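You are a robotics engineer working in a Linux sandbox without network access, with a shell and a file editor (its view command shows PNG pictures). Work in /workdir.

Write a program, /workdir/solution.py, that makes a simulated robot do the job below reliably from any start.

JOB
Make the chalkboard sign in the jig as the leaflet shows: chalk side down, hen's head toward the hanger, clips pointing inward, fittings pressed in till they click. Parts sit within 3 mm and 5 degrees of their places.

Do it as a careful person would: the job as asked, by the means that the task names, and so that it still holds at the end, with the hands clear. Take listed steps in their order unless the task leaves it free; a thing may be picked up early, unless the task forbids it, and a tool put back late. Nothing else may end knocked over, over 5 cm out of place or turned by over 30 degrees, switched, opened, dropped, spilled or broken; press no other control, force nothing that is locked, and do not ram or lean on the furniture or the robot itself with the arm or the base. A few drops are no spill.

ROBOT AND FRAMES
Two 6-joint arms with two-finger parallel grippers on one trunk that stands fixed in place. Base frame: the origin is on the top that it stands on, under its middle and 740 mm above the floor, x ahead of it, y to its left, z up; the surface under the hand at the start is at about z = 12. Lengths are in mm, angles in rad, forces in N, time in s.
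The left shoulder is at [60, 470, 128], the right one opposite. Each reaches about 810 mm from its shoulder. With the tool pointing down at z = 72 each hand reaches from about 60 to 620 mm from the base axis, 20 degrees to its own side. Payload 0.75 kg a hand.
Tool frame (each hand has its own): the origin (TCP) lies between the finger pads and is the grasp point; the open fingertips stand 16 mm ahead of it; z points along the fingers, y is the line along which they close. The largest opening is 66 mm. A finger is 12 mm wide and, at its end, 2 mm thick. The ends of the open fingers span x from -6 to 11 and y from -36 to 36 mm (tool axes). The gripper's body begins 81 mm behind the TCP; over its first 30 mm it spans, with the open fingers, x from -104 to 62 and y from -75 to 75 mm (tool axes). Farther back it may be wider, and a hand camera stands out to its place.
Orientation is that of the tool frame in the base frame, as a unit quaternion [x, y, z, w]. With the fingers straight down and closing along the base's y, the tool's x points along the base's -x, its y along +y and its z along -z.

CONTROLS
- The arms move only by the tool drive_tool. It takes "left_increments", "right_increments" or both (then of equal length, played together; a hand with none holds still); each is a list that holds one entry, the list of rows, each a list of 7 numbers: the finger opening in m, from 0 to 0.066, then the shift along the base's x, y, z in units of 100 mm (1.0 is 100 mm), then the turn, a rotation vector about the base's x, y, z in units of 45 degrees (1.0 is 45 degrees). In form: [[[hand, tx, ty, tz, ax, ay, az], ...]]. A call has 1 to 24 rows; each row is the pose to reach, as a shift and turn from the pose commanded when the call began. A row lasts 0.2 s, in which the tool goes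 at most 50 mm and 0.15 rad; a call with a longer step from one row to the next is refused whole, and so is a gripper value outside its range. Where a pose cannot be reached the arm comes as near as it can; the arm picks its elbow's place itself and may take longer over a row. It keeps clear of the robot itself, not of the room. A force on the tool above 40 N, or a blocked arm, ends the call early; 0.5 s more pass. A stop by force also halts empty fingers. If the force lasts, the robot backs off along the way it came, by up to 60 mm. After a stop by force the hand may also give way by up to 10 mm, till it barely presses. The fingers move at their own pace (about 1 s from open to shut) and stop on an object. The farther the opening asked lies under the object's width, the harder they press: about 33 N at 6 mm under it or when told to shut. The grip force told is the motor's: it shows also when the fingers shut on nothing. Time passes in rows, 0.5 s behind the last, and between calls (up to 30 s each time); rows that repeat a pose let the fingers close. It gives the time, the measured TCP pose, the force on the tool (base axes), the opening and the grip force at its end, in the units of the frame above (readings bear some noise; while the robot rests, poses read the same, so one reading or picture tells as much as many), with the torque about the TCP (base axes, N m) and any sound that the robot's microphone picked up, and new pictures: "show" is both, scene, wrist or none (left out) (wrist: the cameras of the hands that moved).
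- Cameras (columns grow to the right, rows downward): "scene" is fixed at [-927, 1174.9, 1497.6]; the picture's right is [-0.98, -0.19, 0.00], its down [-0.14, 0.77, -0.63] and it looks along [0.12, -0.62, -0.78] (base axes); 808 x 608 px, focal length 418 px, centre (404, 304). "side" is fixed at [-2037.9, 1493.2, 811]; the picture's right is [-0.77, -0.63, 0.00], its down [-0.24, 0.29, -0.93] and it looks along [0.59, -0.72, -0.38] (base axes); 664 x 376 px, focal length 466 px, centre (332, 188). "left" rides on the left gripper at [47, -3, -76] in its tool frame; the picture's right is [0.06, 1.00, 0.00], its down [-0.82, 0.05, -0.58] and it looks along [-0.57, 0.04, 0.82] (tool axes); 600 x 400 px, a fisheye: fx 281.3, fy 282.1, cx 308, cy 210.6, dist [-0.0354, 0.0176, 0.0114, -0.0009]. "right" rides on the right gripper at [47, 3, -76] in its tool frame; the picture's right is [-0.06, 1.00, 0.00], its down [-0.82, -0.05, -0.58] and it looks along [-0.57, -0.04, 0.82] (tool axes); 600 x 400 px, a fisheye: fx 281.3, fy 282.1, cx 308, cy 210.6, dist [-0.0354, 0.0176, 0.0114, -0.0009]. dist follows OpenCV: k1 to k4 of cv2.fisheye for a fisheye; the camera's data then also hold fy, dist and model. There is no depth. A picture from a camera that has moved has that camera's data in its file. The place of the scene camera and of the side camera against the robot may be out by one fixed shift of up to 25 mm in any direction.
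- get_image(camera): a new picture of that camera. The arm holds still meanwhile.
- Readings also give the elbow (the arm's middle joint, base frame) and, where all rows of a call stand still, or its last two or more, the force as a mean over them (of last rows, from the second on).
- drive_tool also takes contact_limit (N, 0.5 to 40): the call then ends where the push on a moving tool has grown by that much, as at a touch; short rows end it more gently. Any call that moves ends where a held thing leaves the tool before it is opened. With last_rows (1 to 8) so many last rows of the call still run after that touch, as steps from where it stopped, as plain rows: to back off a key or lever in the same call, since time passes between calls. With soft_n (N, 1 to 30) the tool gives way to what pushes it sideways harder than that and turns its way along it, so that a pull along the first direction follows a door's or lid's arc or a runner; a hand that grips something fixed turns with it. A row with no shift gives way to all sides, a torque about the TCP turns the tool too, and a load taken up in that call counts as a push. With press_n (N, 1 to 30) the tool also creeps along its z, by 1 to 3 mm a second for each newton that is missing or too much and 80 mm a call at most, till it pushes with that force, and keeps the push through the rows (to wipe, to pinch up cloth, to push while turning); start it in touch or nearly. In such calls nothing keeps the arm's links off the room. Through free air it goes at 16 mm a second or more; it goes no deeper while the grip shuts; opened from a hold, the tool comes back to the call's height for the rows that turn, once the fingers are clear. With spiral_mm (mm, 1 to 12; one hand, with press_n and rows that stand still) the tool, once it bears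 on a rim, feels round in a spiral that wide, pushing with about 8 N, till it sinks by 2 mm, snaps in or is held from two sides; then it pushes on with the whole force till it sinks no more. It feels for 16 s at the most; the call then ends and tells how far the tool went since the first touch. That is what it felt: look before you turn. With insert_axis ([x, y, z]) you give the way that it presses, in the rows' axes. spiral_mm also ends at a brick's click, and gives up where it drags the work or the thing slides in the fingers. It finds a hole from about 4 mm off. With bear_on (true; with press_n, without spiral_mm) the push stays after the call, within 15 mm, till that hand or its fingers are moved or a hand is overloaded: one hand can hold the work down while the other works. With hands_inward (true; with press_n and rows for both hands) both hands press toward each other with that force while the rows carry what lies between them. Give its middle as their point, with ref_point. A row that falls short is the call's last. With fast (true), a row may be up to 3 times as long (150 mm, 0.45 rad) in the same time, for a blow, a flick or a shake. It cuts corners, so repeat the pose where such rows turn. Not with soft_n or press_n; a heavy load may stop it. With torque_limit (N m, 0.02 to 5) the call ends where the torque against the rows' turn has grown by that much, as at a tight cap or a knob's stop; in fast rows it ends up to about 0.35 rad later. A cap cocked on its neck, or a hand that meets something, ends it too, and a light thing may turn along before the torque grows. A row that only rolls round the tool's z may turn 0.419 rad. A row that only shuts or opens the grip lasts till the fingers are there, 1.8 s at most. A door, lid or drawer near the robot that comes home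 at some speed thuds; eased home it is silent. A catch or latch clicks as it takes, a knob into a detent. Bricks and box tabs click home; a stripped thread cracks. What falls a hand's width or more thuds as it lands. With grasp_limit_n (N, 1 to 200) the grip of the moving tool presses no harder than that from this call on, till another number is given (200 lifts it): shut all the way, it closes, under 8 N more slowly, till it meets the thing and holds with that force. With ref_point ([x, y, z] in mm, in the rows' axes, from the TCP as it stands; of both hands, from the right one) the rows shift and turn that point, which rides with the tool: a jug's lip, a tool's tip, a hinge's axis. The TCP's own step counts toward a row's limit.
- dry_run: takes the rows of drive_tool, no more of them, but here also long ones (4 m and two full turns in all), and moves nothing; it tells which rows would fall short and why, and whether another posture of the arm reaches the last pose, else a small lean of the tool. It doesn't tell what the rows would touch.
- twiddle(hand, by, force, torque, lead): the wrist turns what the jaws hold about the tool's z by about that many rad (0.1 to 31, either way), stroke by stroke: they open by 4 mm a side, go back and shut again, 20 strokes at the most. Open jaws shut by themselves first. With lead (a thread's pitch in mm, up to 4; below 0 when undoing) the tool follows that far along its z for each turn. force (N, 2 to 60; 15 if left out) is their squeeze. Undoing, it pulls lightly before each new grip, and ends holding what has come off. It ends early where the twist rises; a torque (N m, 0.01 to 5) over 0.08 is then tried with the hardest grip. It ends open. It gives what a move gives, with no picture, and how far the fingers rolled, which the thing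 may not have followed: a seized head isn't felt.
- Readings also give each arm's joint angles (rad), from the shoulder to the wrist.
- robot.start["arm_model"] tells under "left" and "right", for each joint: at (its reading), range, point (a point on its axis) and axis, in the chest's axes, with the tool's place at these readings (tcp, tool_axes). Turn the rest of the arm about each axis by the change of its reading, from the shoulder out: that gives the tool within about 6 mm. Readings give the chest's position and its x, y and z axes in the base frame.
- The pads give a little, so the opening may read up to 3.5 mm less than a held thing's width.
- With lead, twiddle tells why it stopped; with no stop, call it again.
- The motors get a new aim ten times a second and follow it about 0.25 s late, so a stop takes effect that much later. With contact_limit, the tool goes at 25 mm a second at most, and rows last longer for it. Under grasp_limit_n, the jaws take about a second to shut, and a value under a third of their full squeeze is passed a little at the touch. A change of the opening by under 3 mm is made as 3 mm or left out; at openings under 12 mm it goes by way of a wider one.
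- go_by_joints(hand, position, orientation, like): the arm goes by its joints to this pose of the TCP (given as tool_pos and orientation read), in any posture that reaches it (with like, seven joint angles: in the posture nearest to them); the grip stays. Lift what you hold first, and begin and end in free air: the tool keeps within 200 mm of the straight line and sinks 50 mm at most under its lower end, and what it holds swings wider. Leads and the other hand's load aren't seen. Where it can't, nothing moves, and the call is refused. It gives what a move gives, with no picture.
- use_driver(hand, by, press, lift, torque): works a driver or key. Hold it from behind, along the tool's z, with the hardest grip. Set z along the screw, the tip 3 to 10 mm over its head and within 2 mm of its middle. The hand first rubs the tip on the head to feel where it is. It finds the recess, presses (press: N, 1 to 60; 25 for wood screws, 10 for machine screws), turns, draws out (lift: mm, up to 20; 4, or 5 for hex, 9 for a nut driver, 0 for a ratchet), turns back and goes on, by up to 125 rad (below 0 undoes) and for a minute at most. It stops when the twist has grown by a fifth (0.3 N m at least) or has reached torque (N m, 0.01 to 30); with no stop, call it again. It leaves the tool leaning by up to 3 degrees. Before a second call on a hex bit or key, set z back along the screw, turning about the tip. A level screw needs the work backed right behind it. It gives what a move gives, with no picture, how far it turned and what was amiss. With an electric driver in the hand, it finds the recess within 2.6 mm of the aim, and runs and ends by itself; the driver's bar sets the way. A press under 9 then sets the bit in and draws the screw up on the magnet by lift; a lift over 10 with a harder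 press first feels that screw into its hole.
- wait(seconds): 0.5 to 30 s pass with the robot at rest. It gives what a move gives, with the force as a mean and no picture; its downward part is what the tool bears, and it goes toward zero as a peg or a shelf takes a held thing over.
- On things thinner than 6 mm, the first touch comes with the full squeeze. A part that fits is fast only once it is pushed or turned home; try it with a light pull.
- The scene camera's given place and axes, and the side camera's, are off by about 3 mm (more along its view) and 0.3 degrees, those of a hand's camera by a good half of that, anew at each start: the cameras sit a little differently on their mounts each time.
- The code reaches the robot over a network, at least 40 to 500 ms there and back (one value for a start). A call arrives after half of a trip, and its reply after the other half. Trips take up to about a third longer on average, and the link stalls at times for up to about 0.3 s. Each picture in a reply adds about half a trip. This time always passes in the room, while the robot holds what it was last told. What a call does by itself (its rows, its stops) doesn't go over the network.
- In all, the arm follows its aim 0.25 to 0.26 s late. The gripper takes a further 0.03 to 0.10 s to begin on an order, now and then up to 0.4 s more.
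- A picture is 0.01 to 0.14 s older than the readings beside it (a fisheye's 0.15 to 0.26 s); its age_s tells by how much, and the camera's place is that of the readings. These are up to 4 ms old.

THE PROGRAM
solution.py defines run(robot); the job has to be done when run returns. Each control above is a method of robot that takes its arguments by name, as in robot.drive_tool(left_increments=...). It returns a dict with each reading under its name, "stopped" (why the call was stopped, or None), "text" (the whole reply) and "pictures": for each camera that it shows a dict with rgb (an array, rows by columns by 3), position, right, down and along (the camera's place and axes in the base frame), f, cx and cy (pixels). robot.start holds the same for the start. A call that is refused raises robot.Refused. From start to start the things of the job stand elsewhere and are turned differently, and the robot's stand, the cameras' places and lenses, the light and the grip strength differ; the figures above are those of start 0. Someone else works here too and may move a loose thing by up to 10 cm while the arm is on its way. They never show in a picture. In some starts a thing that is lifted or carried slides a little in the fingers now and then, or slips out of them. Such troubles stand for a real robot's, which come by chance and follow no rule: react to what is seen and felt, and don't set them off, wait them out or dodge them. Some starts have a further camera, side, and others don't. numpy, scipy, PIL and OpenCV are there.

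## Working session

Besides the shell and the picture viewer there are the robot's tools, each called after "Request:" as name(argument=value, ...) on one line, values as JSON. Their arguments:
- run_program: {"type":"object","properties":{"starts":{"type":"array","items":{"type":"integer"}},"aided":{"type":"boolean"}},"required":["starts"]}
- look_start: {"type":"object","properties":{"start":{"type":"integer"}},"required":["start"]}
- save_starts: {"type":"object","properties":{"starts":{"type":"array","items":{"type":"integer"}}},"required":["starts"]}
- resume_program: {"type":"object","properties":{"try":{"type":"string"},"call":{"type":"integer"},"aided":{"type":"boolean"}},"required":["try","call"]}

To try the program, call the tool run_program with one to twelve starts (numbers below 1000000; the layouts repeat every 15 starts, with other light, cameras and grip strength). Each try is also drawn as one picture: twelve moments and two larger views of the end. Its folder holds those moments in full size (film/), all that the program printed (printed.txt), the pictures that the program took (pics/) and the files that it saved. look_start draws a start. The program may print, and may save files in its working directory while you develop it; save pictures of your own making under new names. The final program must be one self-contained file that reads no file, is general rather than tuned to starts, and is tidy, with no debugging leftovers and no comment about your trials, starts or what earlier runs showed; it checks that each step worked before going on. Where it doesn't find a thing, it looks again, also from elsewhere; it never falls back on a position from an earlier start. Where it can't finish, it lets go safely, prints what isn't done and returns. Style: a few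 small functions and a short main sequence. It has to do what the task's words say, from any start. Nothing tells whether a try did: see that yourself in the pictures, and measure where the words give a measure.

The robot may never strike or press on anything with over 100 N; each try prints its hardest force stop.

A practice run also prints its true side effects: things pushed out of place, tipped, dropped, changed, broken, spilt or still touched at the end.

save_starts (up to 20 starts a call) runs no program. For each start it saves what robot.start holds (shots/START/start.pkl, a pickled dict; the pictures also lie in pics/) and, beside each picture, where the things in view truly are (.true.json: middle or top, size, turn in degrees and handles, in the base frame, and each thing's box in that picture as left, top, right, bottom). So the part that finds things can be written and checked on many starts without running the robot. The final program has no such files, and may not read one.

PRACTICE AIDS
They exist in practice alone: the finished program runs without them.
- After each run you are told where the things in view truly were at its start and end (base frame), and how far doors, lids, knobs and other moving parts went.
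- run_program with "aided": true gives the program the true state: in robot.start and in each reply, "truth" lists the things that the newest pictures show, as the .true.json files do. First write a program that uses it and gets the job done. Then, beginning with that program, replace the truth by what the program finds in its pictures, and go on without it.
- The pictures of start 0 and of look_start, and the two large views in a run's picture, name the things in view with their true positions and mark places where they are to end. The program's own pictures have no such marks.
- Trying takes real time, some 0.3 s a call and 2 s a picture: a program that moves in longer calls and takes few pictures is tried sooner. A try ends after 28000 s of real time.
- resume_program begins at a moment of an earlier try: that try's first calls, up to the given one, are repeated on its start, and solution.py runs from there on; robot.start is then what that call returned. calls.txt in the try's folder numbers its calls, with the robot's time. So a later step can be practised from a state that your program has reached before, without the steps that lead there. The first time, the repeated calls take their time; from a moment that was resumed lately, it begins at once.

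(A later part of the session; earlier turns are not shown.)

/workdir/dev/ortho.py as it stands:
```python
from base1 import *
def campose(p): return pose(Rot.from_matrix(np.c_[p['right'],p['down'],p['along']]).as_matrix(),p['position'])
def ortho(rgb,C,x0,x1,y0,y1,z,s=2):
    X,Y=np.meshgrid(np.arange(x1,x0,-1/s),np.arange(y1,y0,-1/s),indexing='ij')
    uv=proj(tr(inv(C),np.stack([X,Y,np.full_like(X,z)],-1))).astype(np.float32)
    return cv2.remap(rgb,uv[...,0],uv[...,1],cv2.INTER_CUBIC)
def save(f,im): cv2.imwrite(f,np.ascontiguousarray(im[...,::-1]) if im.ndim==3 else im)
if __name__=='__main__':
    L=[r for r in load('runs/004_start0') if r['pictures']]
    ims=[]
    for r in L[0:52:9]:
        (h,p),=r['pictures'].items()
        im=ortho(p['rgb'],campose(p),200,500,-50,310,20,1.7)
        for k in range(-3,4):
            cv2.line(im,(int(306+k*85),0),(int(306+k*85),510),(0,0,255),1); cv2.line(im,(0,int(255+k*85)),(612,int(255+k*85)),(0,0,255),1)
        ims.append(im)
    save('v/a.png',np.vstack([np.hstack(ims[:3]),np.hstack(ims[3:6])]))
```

```bash
cd /workdir && cat dev/shape.py dev/jigfit.py dev/calfit.py
```

```text
from ortho import *
from scipy.spatial import ConvexHull
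def box(c,s): return np.array(c,float)+np.array([[x,y,z] for x in(-.5,.5) for y in(-.5,.5) for z in(-.5,.5)])*s
def prism(xy,z0,z1): return np.array([[x,y,z] for x,y in xy for z in(z0,z1)],float)
def disc(x,y,r,z,n=12): a=np.arange(n)*2*np.pi/n; return np.c_[x+r*np.cos(a),y+r*np.sin(a),np.full(n,z)]
class Shape:
    def __init__(s,solids,step=2.0):
        s.solids=solids; planes=[]; rows=[]
        for k,V in enumerate(solids):
            H=ConvexHull(V); planes.append(np.unique(H.equations.round(6),axis=0))
            for i,nb in enumerate(H.neighbors):
                for m,j in enumerate(nb):
                    n1,n2=H.equations[i,:3],H.equations[j,:3]
                    if j>i and n1@n2<0.9999:
                        a,b=V[np.delete(H.simplices[i],m)]; L=np.linalg.norm(b-a); n=max(1,int(round(L/step)))
                        ia,ib=np.delete(H.simplices[i],m)
                        rows+=[[*(a+(b-a)*(t+.5)/n),*((b-a)/L),*n1,*n2,k,L/n,ia,ib,(t+.5)/n] for t in range(n)]
        rows=np.array(rows); s.P,s.t,s.n1,s.n2,s.k,s.len=rows[:,:3],rows[:,3:6],rows[:,6:9],rows[:,9:12],rows[:,12].astype(int),rows[:,13]
        off=np.cumsum([0]+[len(V) for V in solids]); s.ia=off[s.k]+rows[:,14].astype(int); s.ib=off[s.k]+rows[:,15].astype(int); s.f=rows[:,16]
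        s.planes=planes
    def hit(s,o,d):
        best=np.full(len(d),np.inf)
        for E in s.planes:
            den=d@E[:,:3].T; t=-(E[:,:3]@o+E[:,3])/np.where(abs(den)<1e-9,1e-9,den)
            t0=np.where(den<0,t,0).max(1); t1=np.where(den>=0,t,np.inf).min(1)
            best=np.where((t0<t1)&(t0<best),t0,best)
        return best
    def outline(s,c):
        v=c-s.P; i=np.flatnonzero(((s.n1*v).sum(1)>0)!=((s.n2*v).sum(1)>0))
        out=np.cross(s.t[i],v[i]); out/=np.linalg.norm(out,axis=1,keepdims=True)+1e-9
        out*=np.sign((out*(s.n1[i]+s.n2[i])).sum(1))[:,None]
        ok=np.isinf(s.hit(c,s.P[i]+0.3*out-c))
        return i[ok],out[ok]
def sample(im,uv):
    uv=uv.astype(np.float32); return cv2.remap(im,uv[...,0],uv[...,1],cv2.INTER_LINEAR,borderMode=cv2.BORDER_CONSTANT)
def twist(x): return pose(rv(x[3:6]),x[:3])
from shape import *
from scipy.optimize import least_squares
import sys
G0=np.array([111.5,108,40,12,10, 78,141.5, 56,86,20,12, 2.0,3.0])
def cbox(c,sx,sy,h,ch,cv):
    return np.array([[c[0]+a*(sx/2-i),c[1]+b*(sy/2-i),z] for a in(-1,1) for b in(-1,1) for i,z in((0,12),(0,12+h-cv),(ch,12+h))])
def jig(g):
    return [s for a in(1,-1) for b in(1,-1) for s in(cbox((a*g[0],b*g[1]),g[3],g[2],g[4],g[11],g[12]),cbox((a*g[5],b*g[6]),g[2],g[3],g[4],g[11],g[12]),cbox((a*g[7],b*g[8]),g[9],g[9],g[10],g[11],g[12]))]
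def green(rgb):
    f=cv2.GaussianBlur(rgb.astype(np.float32),(0,0),0.7); return f,(f[...,1]-f[...,0])/(f[...,1]+f[...,0]+10)
def fitpic(p,J,S):
    C=campose(p); f,g=green(p['rgb'])
    n,lab,st,cen=cv2.connectedComponentsWithStats((g>0.09).astype(np.uint8))
    cen=cen[1:][st[1:,4]>25]
    M=np.array([V.mean(0) for V in S.solids])+J
    d=rays(cen)@C[:3,:3].T; X=C[:3,3]+d*((18-C[2,3])/d[:,2])[:,None]
    best=None
    for a in np.radians([-4,0,4]):
      Xa=(X-J)@Rz(a).T+J
      for i in range(len(X)):
        for j in range(12):
            t=M[j]-Xa[i]
            if np.linalg.norm(t)>70: continue
            D=np.linalg.norm(Xa[:,None]+t-M,axis=2); sc=np.exp(-D.min(1)**2/200).sum()-np.linalg.norm(t)/100
            if best is None or sc>best[0]: best=(sc,D)
    if best is None: return
    D=best[1]; ok=D.min(1)<18; j=D.argmin(1)[ok]
    if ok.sum()<5: return
    x=least_squares(lambda x:np.r_[(proj(tr(inv(C@twist(x)),M[j]))-cen[ok]).ravel(),x[:3]/15,x[3:]/0.1],np.zeros(6),loss='soft_l1').x
    C=C@twist(x)
    for L in(5,3,2):
        i,out=S.outline(C[:3,3]-J); P=S.P[i]+J
        uv=proj(tr(inv(C),P)); n=proj(tr(inv(C),P+S.t[i]*.2))-uv; n=n[:,::-1]*[1,-1]; n/=np.linalg.norm(n,axis=1,keepdims=True)
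        n*=np.sign((n*(proj(tr(inv(C),P+out*.2))-uv)).sum(1))[:,None]
        s=np.arange(-L-1,L+1.01,.5); pr=sample(f,uv[:,None]+n[:,None]*s[:,None])
        e=pr[...,1]-pr[...,0]*1.15; gr=e[:,:-2]-e[:,2:]
        k=gr[:,1:-1].argmax(1)+1; r=np.arange(len(k)); a,b,c=gr[r,k-1],gr[r,k],gr[r,k+1]
        off=s[k+1]+.25*(a-c)/np.minimum(a-2*b+c,-1e-6)
        ok=(b>=a)&(b>=c)&(b>6)&(pr[:,-1,0]>70)&(pr[:,0,1]>pr[:,0,0]*1.15)&(pr[:,-1,0]>pr[:,-1,1]*.97)
        i,P,n,m=i[ok],P[ok],n[ok],(uv+n*off[:,None])[ok]
        sol=least_squares(lambda x:((proj(tr(inv(C@twist(x)),P))-m)*n).sum(1),np.zeros(6),loss='soft_l1',f_scale=.3)
        C=C@twist(sol.x)
    return dict(C=C,i=i,n=n,m=m,rms=np.median(abs(sol.fun)))
if __name__=='__main__':
    S=Shape(jig(G0),3.0); obs=[]
    for s,J in((0,[350,130,0]),(1,[350,30,0]),(8,[300,180,0])):
        for r in load(f'runs/004_start{s}'):
            for h,p in r['pictures'].items():
                o=fitpic(p,np.array(J,float),S)
                if o and len(o['i'])>100: obs.append({**o,'s':s,'h':h,'J':np.array(J,float),'C0':campose(p),'state':r['state'],'rgb':p['rgb']})
    print(len(obs),np.percentile([o['rms'] for o in obs],[10,50,90,100]))
    g=G0.copy()
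    def pts(g): V=np.vstack(jig(g)); return V[S.ia]+(V[S.ib]-V[S.ia])*S.f[:,None]
    def res(o,P,x=np.zeros(6)): return ((proj(tr(inv(o['C']@twist(x)),P[o['i']]+o['J']))-o['m'])*o['n']).sum(1)
    bias=0
    for it in range(8):
        P=pts(g); Pg=[pts(g+e*1e-3) for e in np.eye(len(g))]; A=np.zeros((len(g)+1,)*2); bb=np.zeros(len(g)+1); keep=[]
        for o in obs:
            r=res(o,P); Jg=np.array([(res(o,Q)-r)/1e-3 for Q in Pg]+[np.ones(len(r))]).T; Jx=np.array([(res(o,P,e*1e-5)-r)/1e-5 for e in np.eye(6)]).T; r=r+bias
            w=1/(1+(r/.4)**2); Hx=inv(Jx.T@(Jx*w[:,None])); Bx=Jx.T@(Jg*w[:,None]); gx=Jx.T@(w*r)
            A+=Jg.T@(Jg*w[:,None])-Bx.T@Hx@Bx; bb+=Jg.T@(w*r)-Bx.T@Hx@gx; keep.append((Hx,Bx,gx)); o['rms']=np.median(abs(r)); o['cov']=Hx
        A[6,6]+=1e9; dg=-np.linalg.solve(A+np.eye(len(A))*1e-2,bb); g+=dg[:-1]; bias+=dg[-1]
        for o,(Hx,Bx,gx) in zip(obs,keep): o['C']=o['C']@twist(-Hx@(gx+Bx@dg))
    print(g.round(2),bias,np.percentile([o['rms'] for o in obs],[10,50,90,100]))
    for o in obs: o['P']=pts(g)[o['i']]; o['m']=o['m']-bias*o['n']
    pickle.dump(obs,open('v/obs.pkl','wb'))
    for o in obs[:52:3]:
        E=inv(o['C0']@inv(CAM[o['h']]))@o['C']@inv(CAM[o['h']]); R=(o['C0']@inv(CAM[o['h']]))[:3,:3]
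        print(o['h'],qread(o['h'],o['state'][o['h']+'_joint angles']).round(2),(R@E[:3,3]).round(1),np.degrees(R@Rot.from_matrix(E[:3,:3]).as_rotvec()).round(1))
from shape import *
from scipy.optimize import least_squares
np.set_printoptions(linewidth=200,suppress=True)
obs=pickle.load(open('v/obs.pkl','rb'))
OFF=((0,0,0),(0,0,0),(59.55,0,300),(0,0,200),(0,0,100),(0,0,200)); AX=(2,1,1,2,1,2)
def grav(h,q):
    F=frames(h,q); ms=[(1,tr(F[1],[20,0,200]),.9),(2,tr(F[2],[0,0,130]),.35),(3,tr(F[3],[0,0,60]),.45),(4,tr(F[4],[0,0,80]),.7)]
    return np.array([sum(np.cross(p-F[j][:3,3],[0,0,-9.81e-3*m])@F[j][:3,AX[j]] for k,p,m in ms if k>=j) if j<5 else 0 for j in range(6)])
def model(o,x):
    h=o['h']; q=o['q']+x.get('off',0)*.02+x.get('flex',0)*o['g']*.005+x.get('back',0)*o['dir']*.003
    if 'gain' in x: q=q+x['gain']*.01*(o['q']-[-SIDE[h]*.8,0,1.4,0,1.6,0])
    if 'sin' in x: q=q+x['sin'][:6]*.005*np.sin(o['q'])+x['sin'][6:]*.005*np.cos(o['q'])
    if 'tilt' in x or 'len' in x:
        T=pose(p=[60,470*SIDE[h],128])
        for j in range(6): T=T@pose(rv(x.get('tilt',np.zeros(18))[3*j:3*j+3]*.005),OFF[j]+x.get('len',np.zeros(18))[3*j:3*j+3])@pose((Ry if AX[j]==1 else Rz)(q[j]))
    else: T=fk(h,q)
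    if 'bt' in x: T=pose(p=x['bt']*20)@T
    if 'br' in x: S=pose(p=[60,470*SIDE[h],128]); T=S@pose(rv(x['br']*.03))@inv(S)@T
    if 'cam' in x: return T@twist(x['cam']*[5,5,5,.01,.01,.01])@CAM[h]
    return T@CAM[h]
N=dict(off=6,flex=6,back=6,gain=6,bt=3,br=3,cam=6,tilt=18,len=18,sin=12)
def fit(O,keys,show=False):
    def un(v): i=np.cumsum([0]+[N[k] for k in keys]); return {k:v[a:b] for k,a,b in zip(keys,i,i[1:])}
    def err(v):
        x=un(v); E=[inv(o['C'])@model(o,x) for o in O]; return np.array([np.r_[e[:3,3],Rot.from_matrix(e[:3,:3]).as_rotvec()] for e in E])
    W=[np.linalg.cholesky(inv(o['cov']*.5**2+np.diag([.3**2]*3+[.001**2]*3))).T for o in O]
    s=least_squares(lambda v:np.r_[np.concatenate([w@e for w,e in zip(W,err(v))]),v*.7],np.zeros(sum(N[k] for k in keys)),loss='soft_l1',f_scale=2,max_nfev=15)
    e=err(s.x); print(O[0]['s'],O[0]['h'],keys,'cost %.0f'%s.cost,'pos',np.median(np.linalg.norm(e[:,:3],axis=1)).round(2),'rot',np.degrees(np.median(np.linalg.norm(e[:,3:],axis=1))).round(2))
    if show: print('    ',{k:v.round(1).tolist() for k,v in un(s.x).items()})
for s in(0,1,8):
    prev={}; dirs={}
    for r in load(f'runs/004_start{s}'):
        for h in SIDE:
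            q=qread(h,r['state'][h+'_joint angles'])
            if h in prev: dirs[h]=np.where(abs(q-prev[h])>.01,np.sign(q-prev[h]),dirs.get(h,0))
            prev[h]=q
            for o in obs:
                if o['s']==s and o['h']==h and o['state']['time']==r['state']['time']: o['dir']=dirs.get(h,np.zeros(6)); o['q']=q; o['g']=grav(h,q)
if __name__=='__main__':
  for s in(0,1,8):
    for h in SIDE:
        O=[o for o in obs if o['s']==s and o['h']==h and o['rms']<.25]
        print('jointnoise',np.array([ik(h,o['C0']@inv(CAM[h]))-o['q'] for o in O]).std(0).round(4))
        fit(O,['off','bt','cam']); fit(O,['off','bt','br','cam']); fit(O,['off','bt','br','cam','flex'],1); fit(O,['off','bt','br','cam','flex','back'],1)
```

View /workdir/start0/pics/000_scene.png

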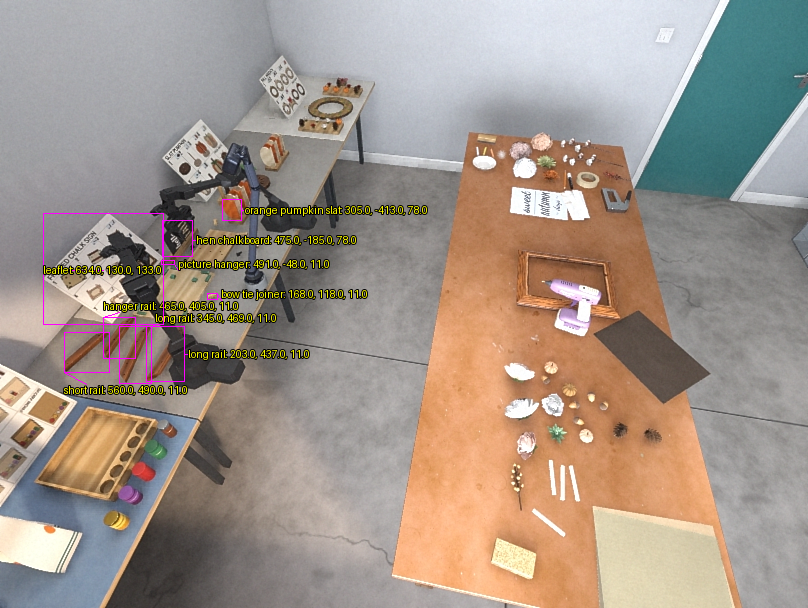

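```bash
cd /workdir && cat dev/geofit.py dev/ortho.py dev/mont.py; cat tools_list.py
```

```text
from shape import *
from scipy.optimize import least_squares
np.set_printoptions(linewidth=200,suppress=True)
V=pickle.load(open('v/views0.pkl','rb'))
def visible(S,c):
    v=c-S.P; d=np.linalg.norm(v,axis=1); a=(S.n1*v).sum(1)/d; b=(S.n2*v).sum(1)/d
    i=np.flatnonzero(((a>0)!=(b>0))|((a>.2)&(b>.2)&((S.n1*S.n2).sum(1)<.6)))
    m=S.n1[i]+S.n2[i]; m/=np.linalg.norm(m,axis=1,keepdims=True)
    return i[S.hit(c,S.P[i]+.25*m-c)>=1]
def draw(v,S,T,z=5,half=45,i=None):
    A=inv(v['C'])@T; c=proj(tr(A,S.P.mean(0))); i=visible(S,inv(A)[:3,3])
    M=np.array([[z,0,z*(half-c[0])],[0,z,z*(half-c[1])]]); im=cv2.warpAffine(v['rgb'],M,(int(2*half*z),)*2,flags=cv2.INTER_CUBIC); im=(255*(im/255)**.7).astype(np.uint8)
    for u in proj(tr(A,S.P[i]))*z+M[:,2]: cv2.circle(im,(int(u[0]),int(u[1])),1,(0,255,255),-1)
    return im
def geofit(make,g0,sg,T,views,Ls=(7,5,4,3,2,2,1.5,1.5),step=1.5,free=(1,1,0,0,0,1)):
    g=np.array(g0,float); g0=g.copy(); sg=np.array(sg,float); views=[dict(v,C0=v['C']) for v in views]; x=np.zeros(6+3*len(views)); T0=T
    fr=np.array(free,float)
    for it,L in enumerate(Ls):
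        S=Shape(make(g),step); ob=[]
        for v in views:
            A=inv(v['C'])@T; i=visible(S,inv(A)[:3,3]); uv=proj(tr(A,S.P[i])); n=proj(tr(A,S.P[i]+.2*S.t[i]))-uv; n=n[:,::-1]*[1,-1]; n/=np.linalg.norm(n,axis=1,keepdims=True)
            s=np.arange(-L-1,L+1.01,.5); pr=sample(cv2.GaussianBlur(v['rgb'].astype(np.float32),(0,0),.6),uv[:,None]+n[:,None]*s[:,None])
            gr=np.linalg.norm(pr[:,2:]-pr[:,:-2],axis=2); k=(gr*np.exp(-.5*(s[1:-1]/L)**2))[:,1:-1].argmax(1)+1; r=np.arange(len(k)); a,b,c=gr[r,k-1],gr[r,k],gr[r,k+1]
            off=s[k+1]+np.clip(.25*(a-c)/np.minimum(a-2*b+c,-1e-6),-.5,.5); ok=(b>9)&(abs(off)<L)
            ob.append((i[ok],n[ok],(uv+n*off[:,None])[ok]))
        def res(z):
            gg=g0+z[len(x):]*sg*(it>1); W=np.vstack(make(gg)); P=W[S.ia]+(W[S.ib]-W[S.ia])*S.f[:,None]
            Tt=pose(rv(z[3:6]*fr[3:])@T0[:3,:3],T0[:3,3]+z[:3]*fr[:3])
            return np.concatenate([((proj(tr(inv(pose(p=z[6+3*k:9+3*k])@v['C0'])@Tt,P[i]))-m)*n).sum(1) for k,(v,(i,n,m)) in enumerate(zip(views,ob))]+[z[6:len(x)]*.3]*8+[z[len(x):]*.3,z[:6]*1e-3])
        sol=least_squares(res,np.r_[x,(g-g0)/np.maximum(sg,1e-9)],loss='soft_l1',f_scale=.4,max_nfev=10); z=sol.x; x=z[:len(x)]; g=g0+z[len(x):]*sg*(it>1)
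        T=pose(rv(z[3:6]*fr[3:])@T0[:3,:3],T0[:3,3]+z[:3]*fr[:3])
        for k,v in enumerate(views): v['C']=pose(p=z[6+3*k:9+3*k])@v['C0']
    print(g.round(2),T[:3,3].round(1),np.degrees(Rot.from_matrix(T[:3,:3]).as_euler('ZYX')).round(1),np.median(abs(sol.fun)).round(2),x[6:].round(1))
    return g,T,views,Shape(make(g),step)
def pin(x,y,r,L,rt,lt): return np.vstack([disc(x,y,r,0),disc(x,y,r,-L+lt),disc(x,y,rt,-L)])
def clip(g):
    a=np.linspace(0,np.pi,7)
    return [box((0,(g[0]+g[1])/2,g[2]/2),(g[10],g[1]-g[0],g[2])),prism([(-g[3]/2,g[1]),(g[3]/2,g[1])]+[(g[3]/2*np.cos(t),g[4]-g[3]/2+g[3]/2*np.sin(t)) for t in a],g[11],g[5]),pin(0,0,g[6],g[7],g[8],g[9])]
def joiner(g):
    return [s for k in(1,-1) for s in(prism([(0,g[2]/2),(0,-g[2]/2),(k*g[0]/2,g[1]/2),(k*g[0]/2,-g[1]/2)],0,g[3]),pin(k*g[4],0,g[5],g[6],g[7],g[8]))]
def rail(L):
    def make(g):
        return [prism([(-L-g[0],0),(L+g[0],0),(L+g[0]-g[1],g[1]),(-L-g[0]+g[1],g[1])],0,g[2]),prism([(L+g[0]-g[1],g[1]),(-L-g[0]+g[1],g[1]),(L+g[0]-g[3],g[3]),(-L-g[0]+g[3],g[3])],g[5],g[4])]
    return make
if __name__=='__main__':
    rad=np.radians; rows=[]
    g,T,vs,S=geofit(clip,[-7,7,14,10,25,3,3,9,1.5,3,14,0],[1]*12,pose(Rz(rad(149))@Ry(rad(90)),[174.5,-168,7]),[V[k] for k in(0,1,2,3,4,'003','007','011')],free=(1,1,1,1,1,1),Ls=(9,7,5,4,3,2,2,1.5,1.5))
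    rows.append(np.hstack([draw(v,S,T,3.2,56) for v in vs[:5]]))
    g,T,vs,S=geofit(joiner,[38,17,10,12,12,3,9,1.5,3],[1]*9,pose(Rz(rad(116)),[102,-245,9]),[V[k] for k in(5,6,7,8)],free=(1,1,1,0,0,1))
    g,T2,vs2,S2=geofit(joiner,[38,17,10,12,12,3,9,1.5,3],[1]*9,pose(Rz(rad(37)),[168,118,9]),[V[k] for k in(13,14,15)],free=(1,1,1,0,0,1))
    rows.append(np.hstack([draw(v,S,T,3.2,56) for v in vs[:2]]+[draw(v,S2,T2,3.2,56) for v in vs2[:2]]+[draw(vs[3],S,T,3.2,56)]))
    save('v/a.png',np.vstack(rows))
from base1 import *
def campose(p): return pose(Rot.from_matrix(np.c_[p['right'],p['down'],p['along']]).as_matrix(),p['position'])
def ortho(rgb,C,x0,x1,y0,y1,z,s=2):
    X,Y=np.meshgrid(np.arange(x1,x0,-1/s),np.arange(y1,y0,-1/s),indexing='ij')
    uv=proj(tr(inv(C),np.stack([X,Y,np.full_like(X,z)],-1))).astype(np.float32)
    return cv2.remap(rgb,uv[...,0],uv[...,1],cv2.INTER_CUBIC)
def save(f,im): cv2.imwrite(f,np.ascontiguousarray(im[...,::-1]) if im.ndim==3 else im)
if __name__=='__main__':
    L=[r for r in load('runs/004_start0') if r['pictures']]
    ims=[]
    for r in L[0:52:9]:
        (h,p),=r['pictures'].items()
        im=ortho(p['rgb'],campose(p),200,500,-50,310,20,1.7)
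        for k in range(-3,4):
            cv2.line(im,(int(306+k*85),0),(int(306+k*85),510),(0,0,255),1); cv2.line(im,(0,int(255+k*85)),(612,int(255+k*85)),(0,0,255),1)
        ims.append(im)
    save('v/a.png',np.vstack([np.hstack(ims[:3]),np.hstack(ims[3:6])]))
import sys
from PIL import Image, ImageDraw
def mont(files,out,cols=3,scale=1.0,rot=180,crop=None):
    ims=[]
    for f in files:
        im=Image.open(f).convert('RGB')
        if crop: im=im.crop(crop)
        im=im.rotate(rot); im=im.resize((int(im.width*scale),int(im.height*scale)),Image.BICUBIC)
        ImageDraw.Draw(im).text((3,3),f.split('/')[-1],fill=(255,255,0)); ims.append(im)
    w,h=ims[0].size; rows=(len(ims)+cols-1)//cols
    M=Image.new('RGB',(w*cols,h*rows))
    for i,im in enumerate(ims): M.paste(im,((i%cols)*w,(i//cols)*h))
    M.save(out)
if __name__=='__main__':
    import argparse
    p=argparse.ArgumentParser(); p.add_argument('f',nargs='+'); p.add_argument('-o',default='v/a.png'); p.add_argument('-c',type=int,default=3); p.add_argument('-s',type=float,default=1); p.add_argument('-r',type=int,default=180); p.add_argument('-k',default=None)
    a=p.parse_args(); mont(a.f,a.o,a.c,a.s,a.r,tuple(map(int,a.k.split(','))) if a.k else None)
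import json,glob,pickle,sys
import numpy as np
for s in range(15):
    th={}
    for f in glob.glob(f'shots/{s}/pics/*.true.json'):
        d=json.load(open(f))
        for t in d['things']:
            th[(t['name'],tuple(t['centre']))]=t
        ex={k:v for k,v in d.items() if k not in('things','time_s')}
        if ex: print(ex)
    st=pickle.load(open(f'shots/{s}/start.pkl','rb'))
    print('==',s,st['left_tool_pos'],st['right_tool_pos'],st['chest position'],list(st['pictures']))
    for k,t in sorted(th.items()):
        print('  ',t['name'],t['centre'],t['size'],t['yaw'],t['tilt'],t['foot_top_z'],{k:v for k,v in t.items() if k not in('name','centre','size','yaw','tilt','foot_top_z','box')})
```

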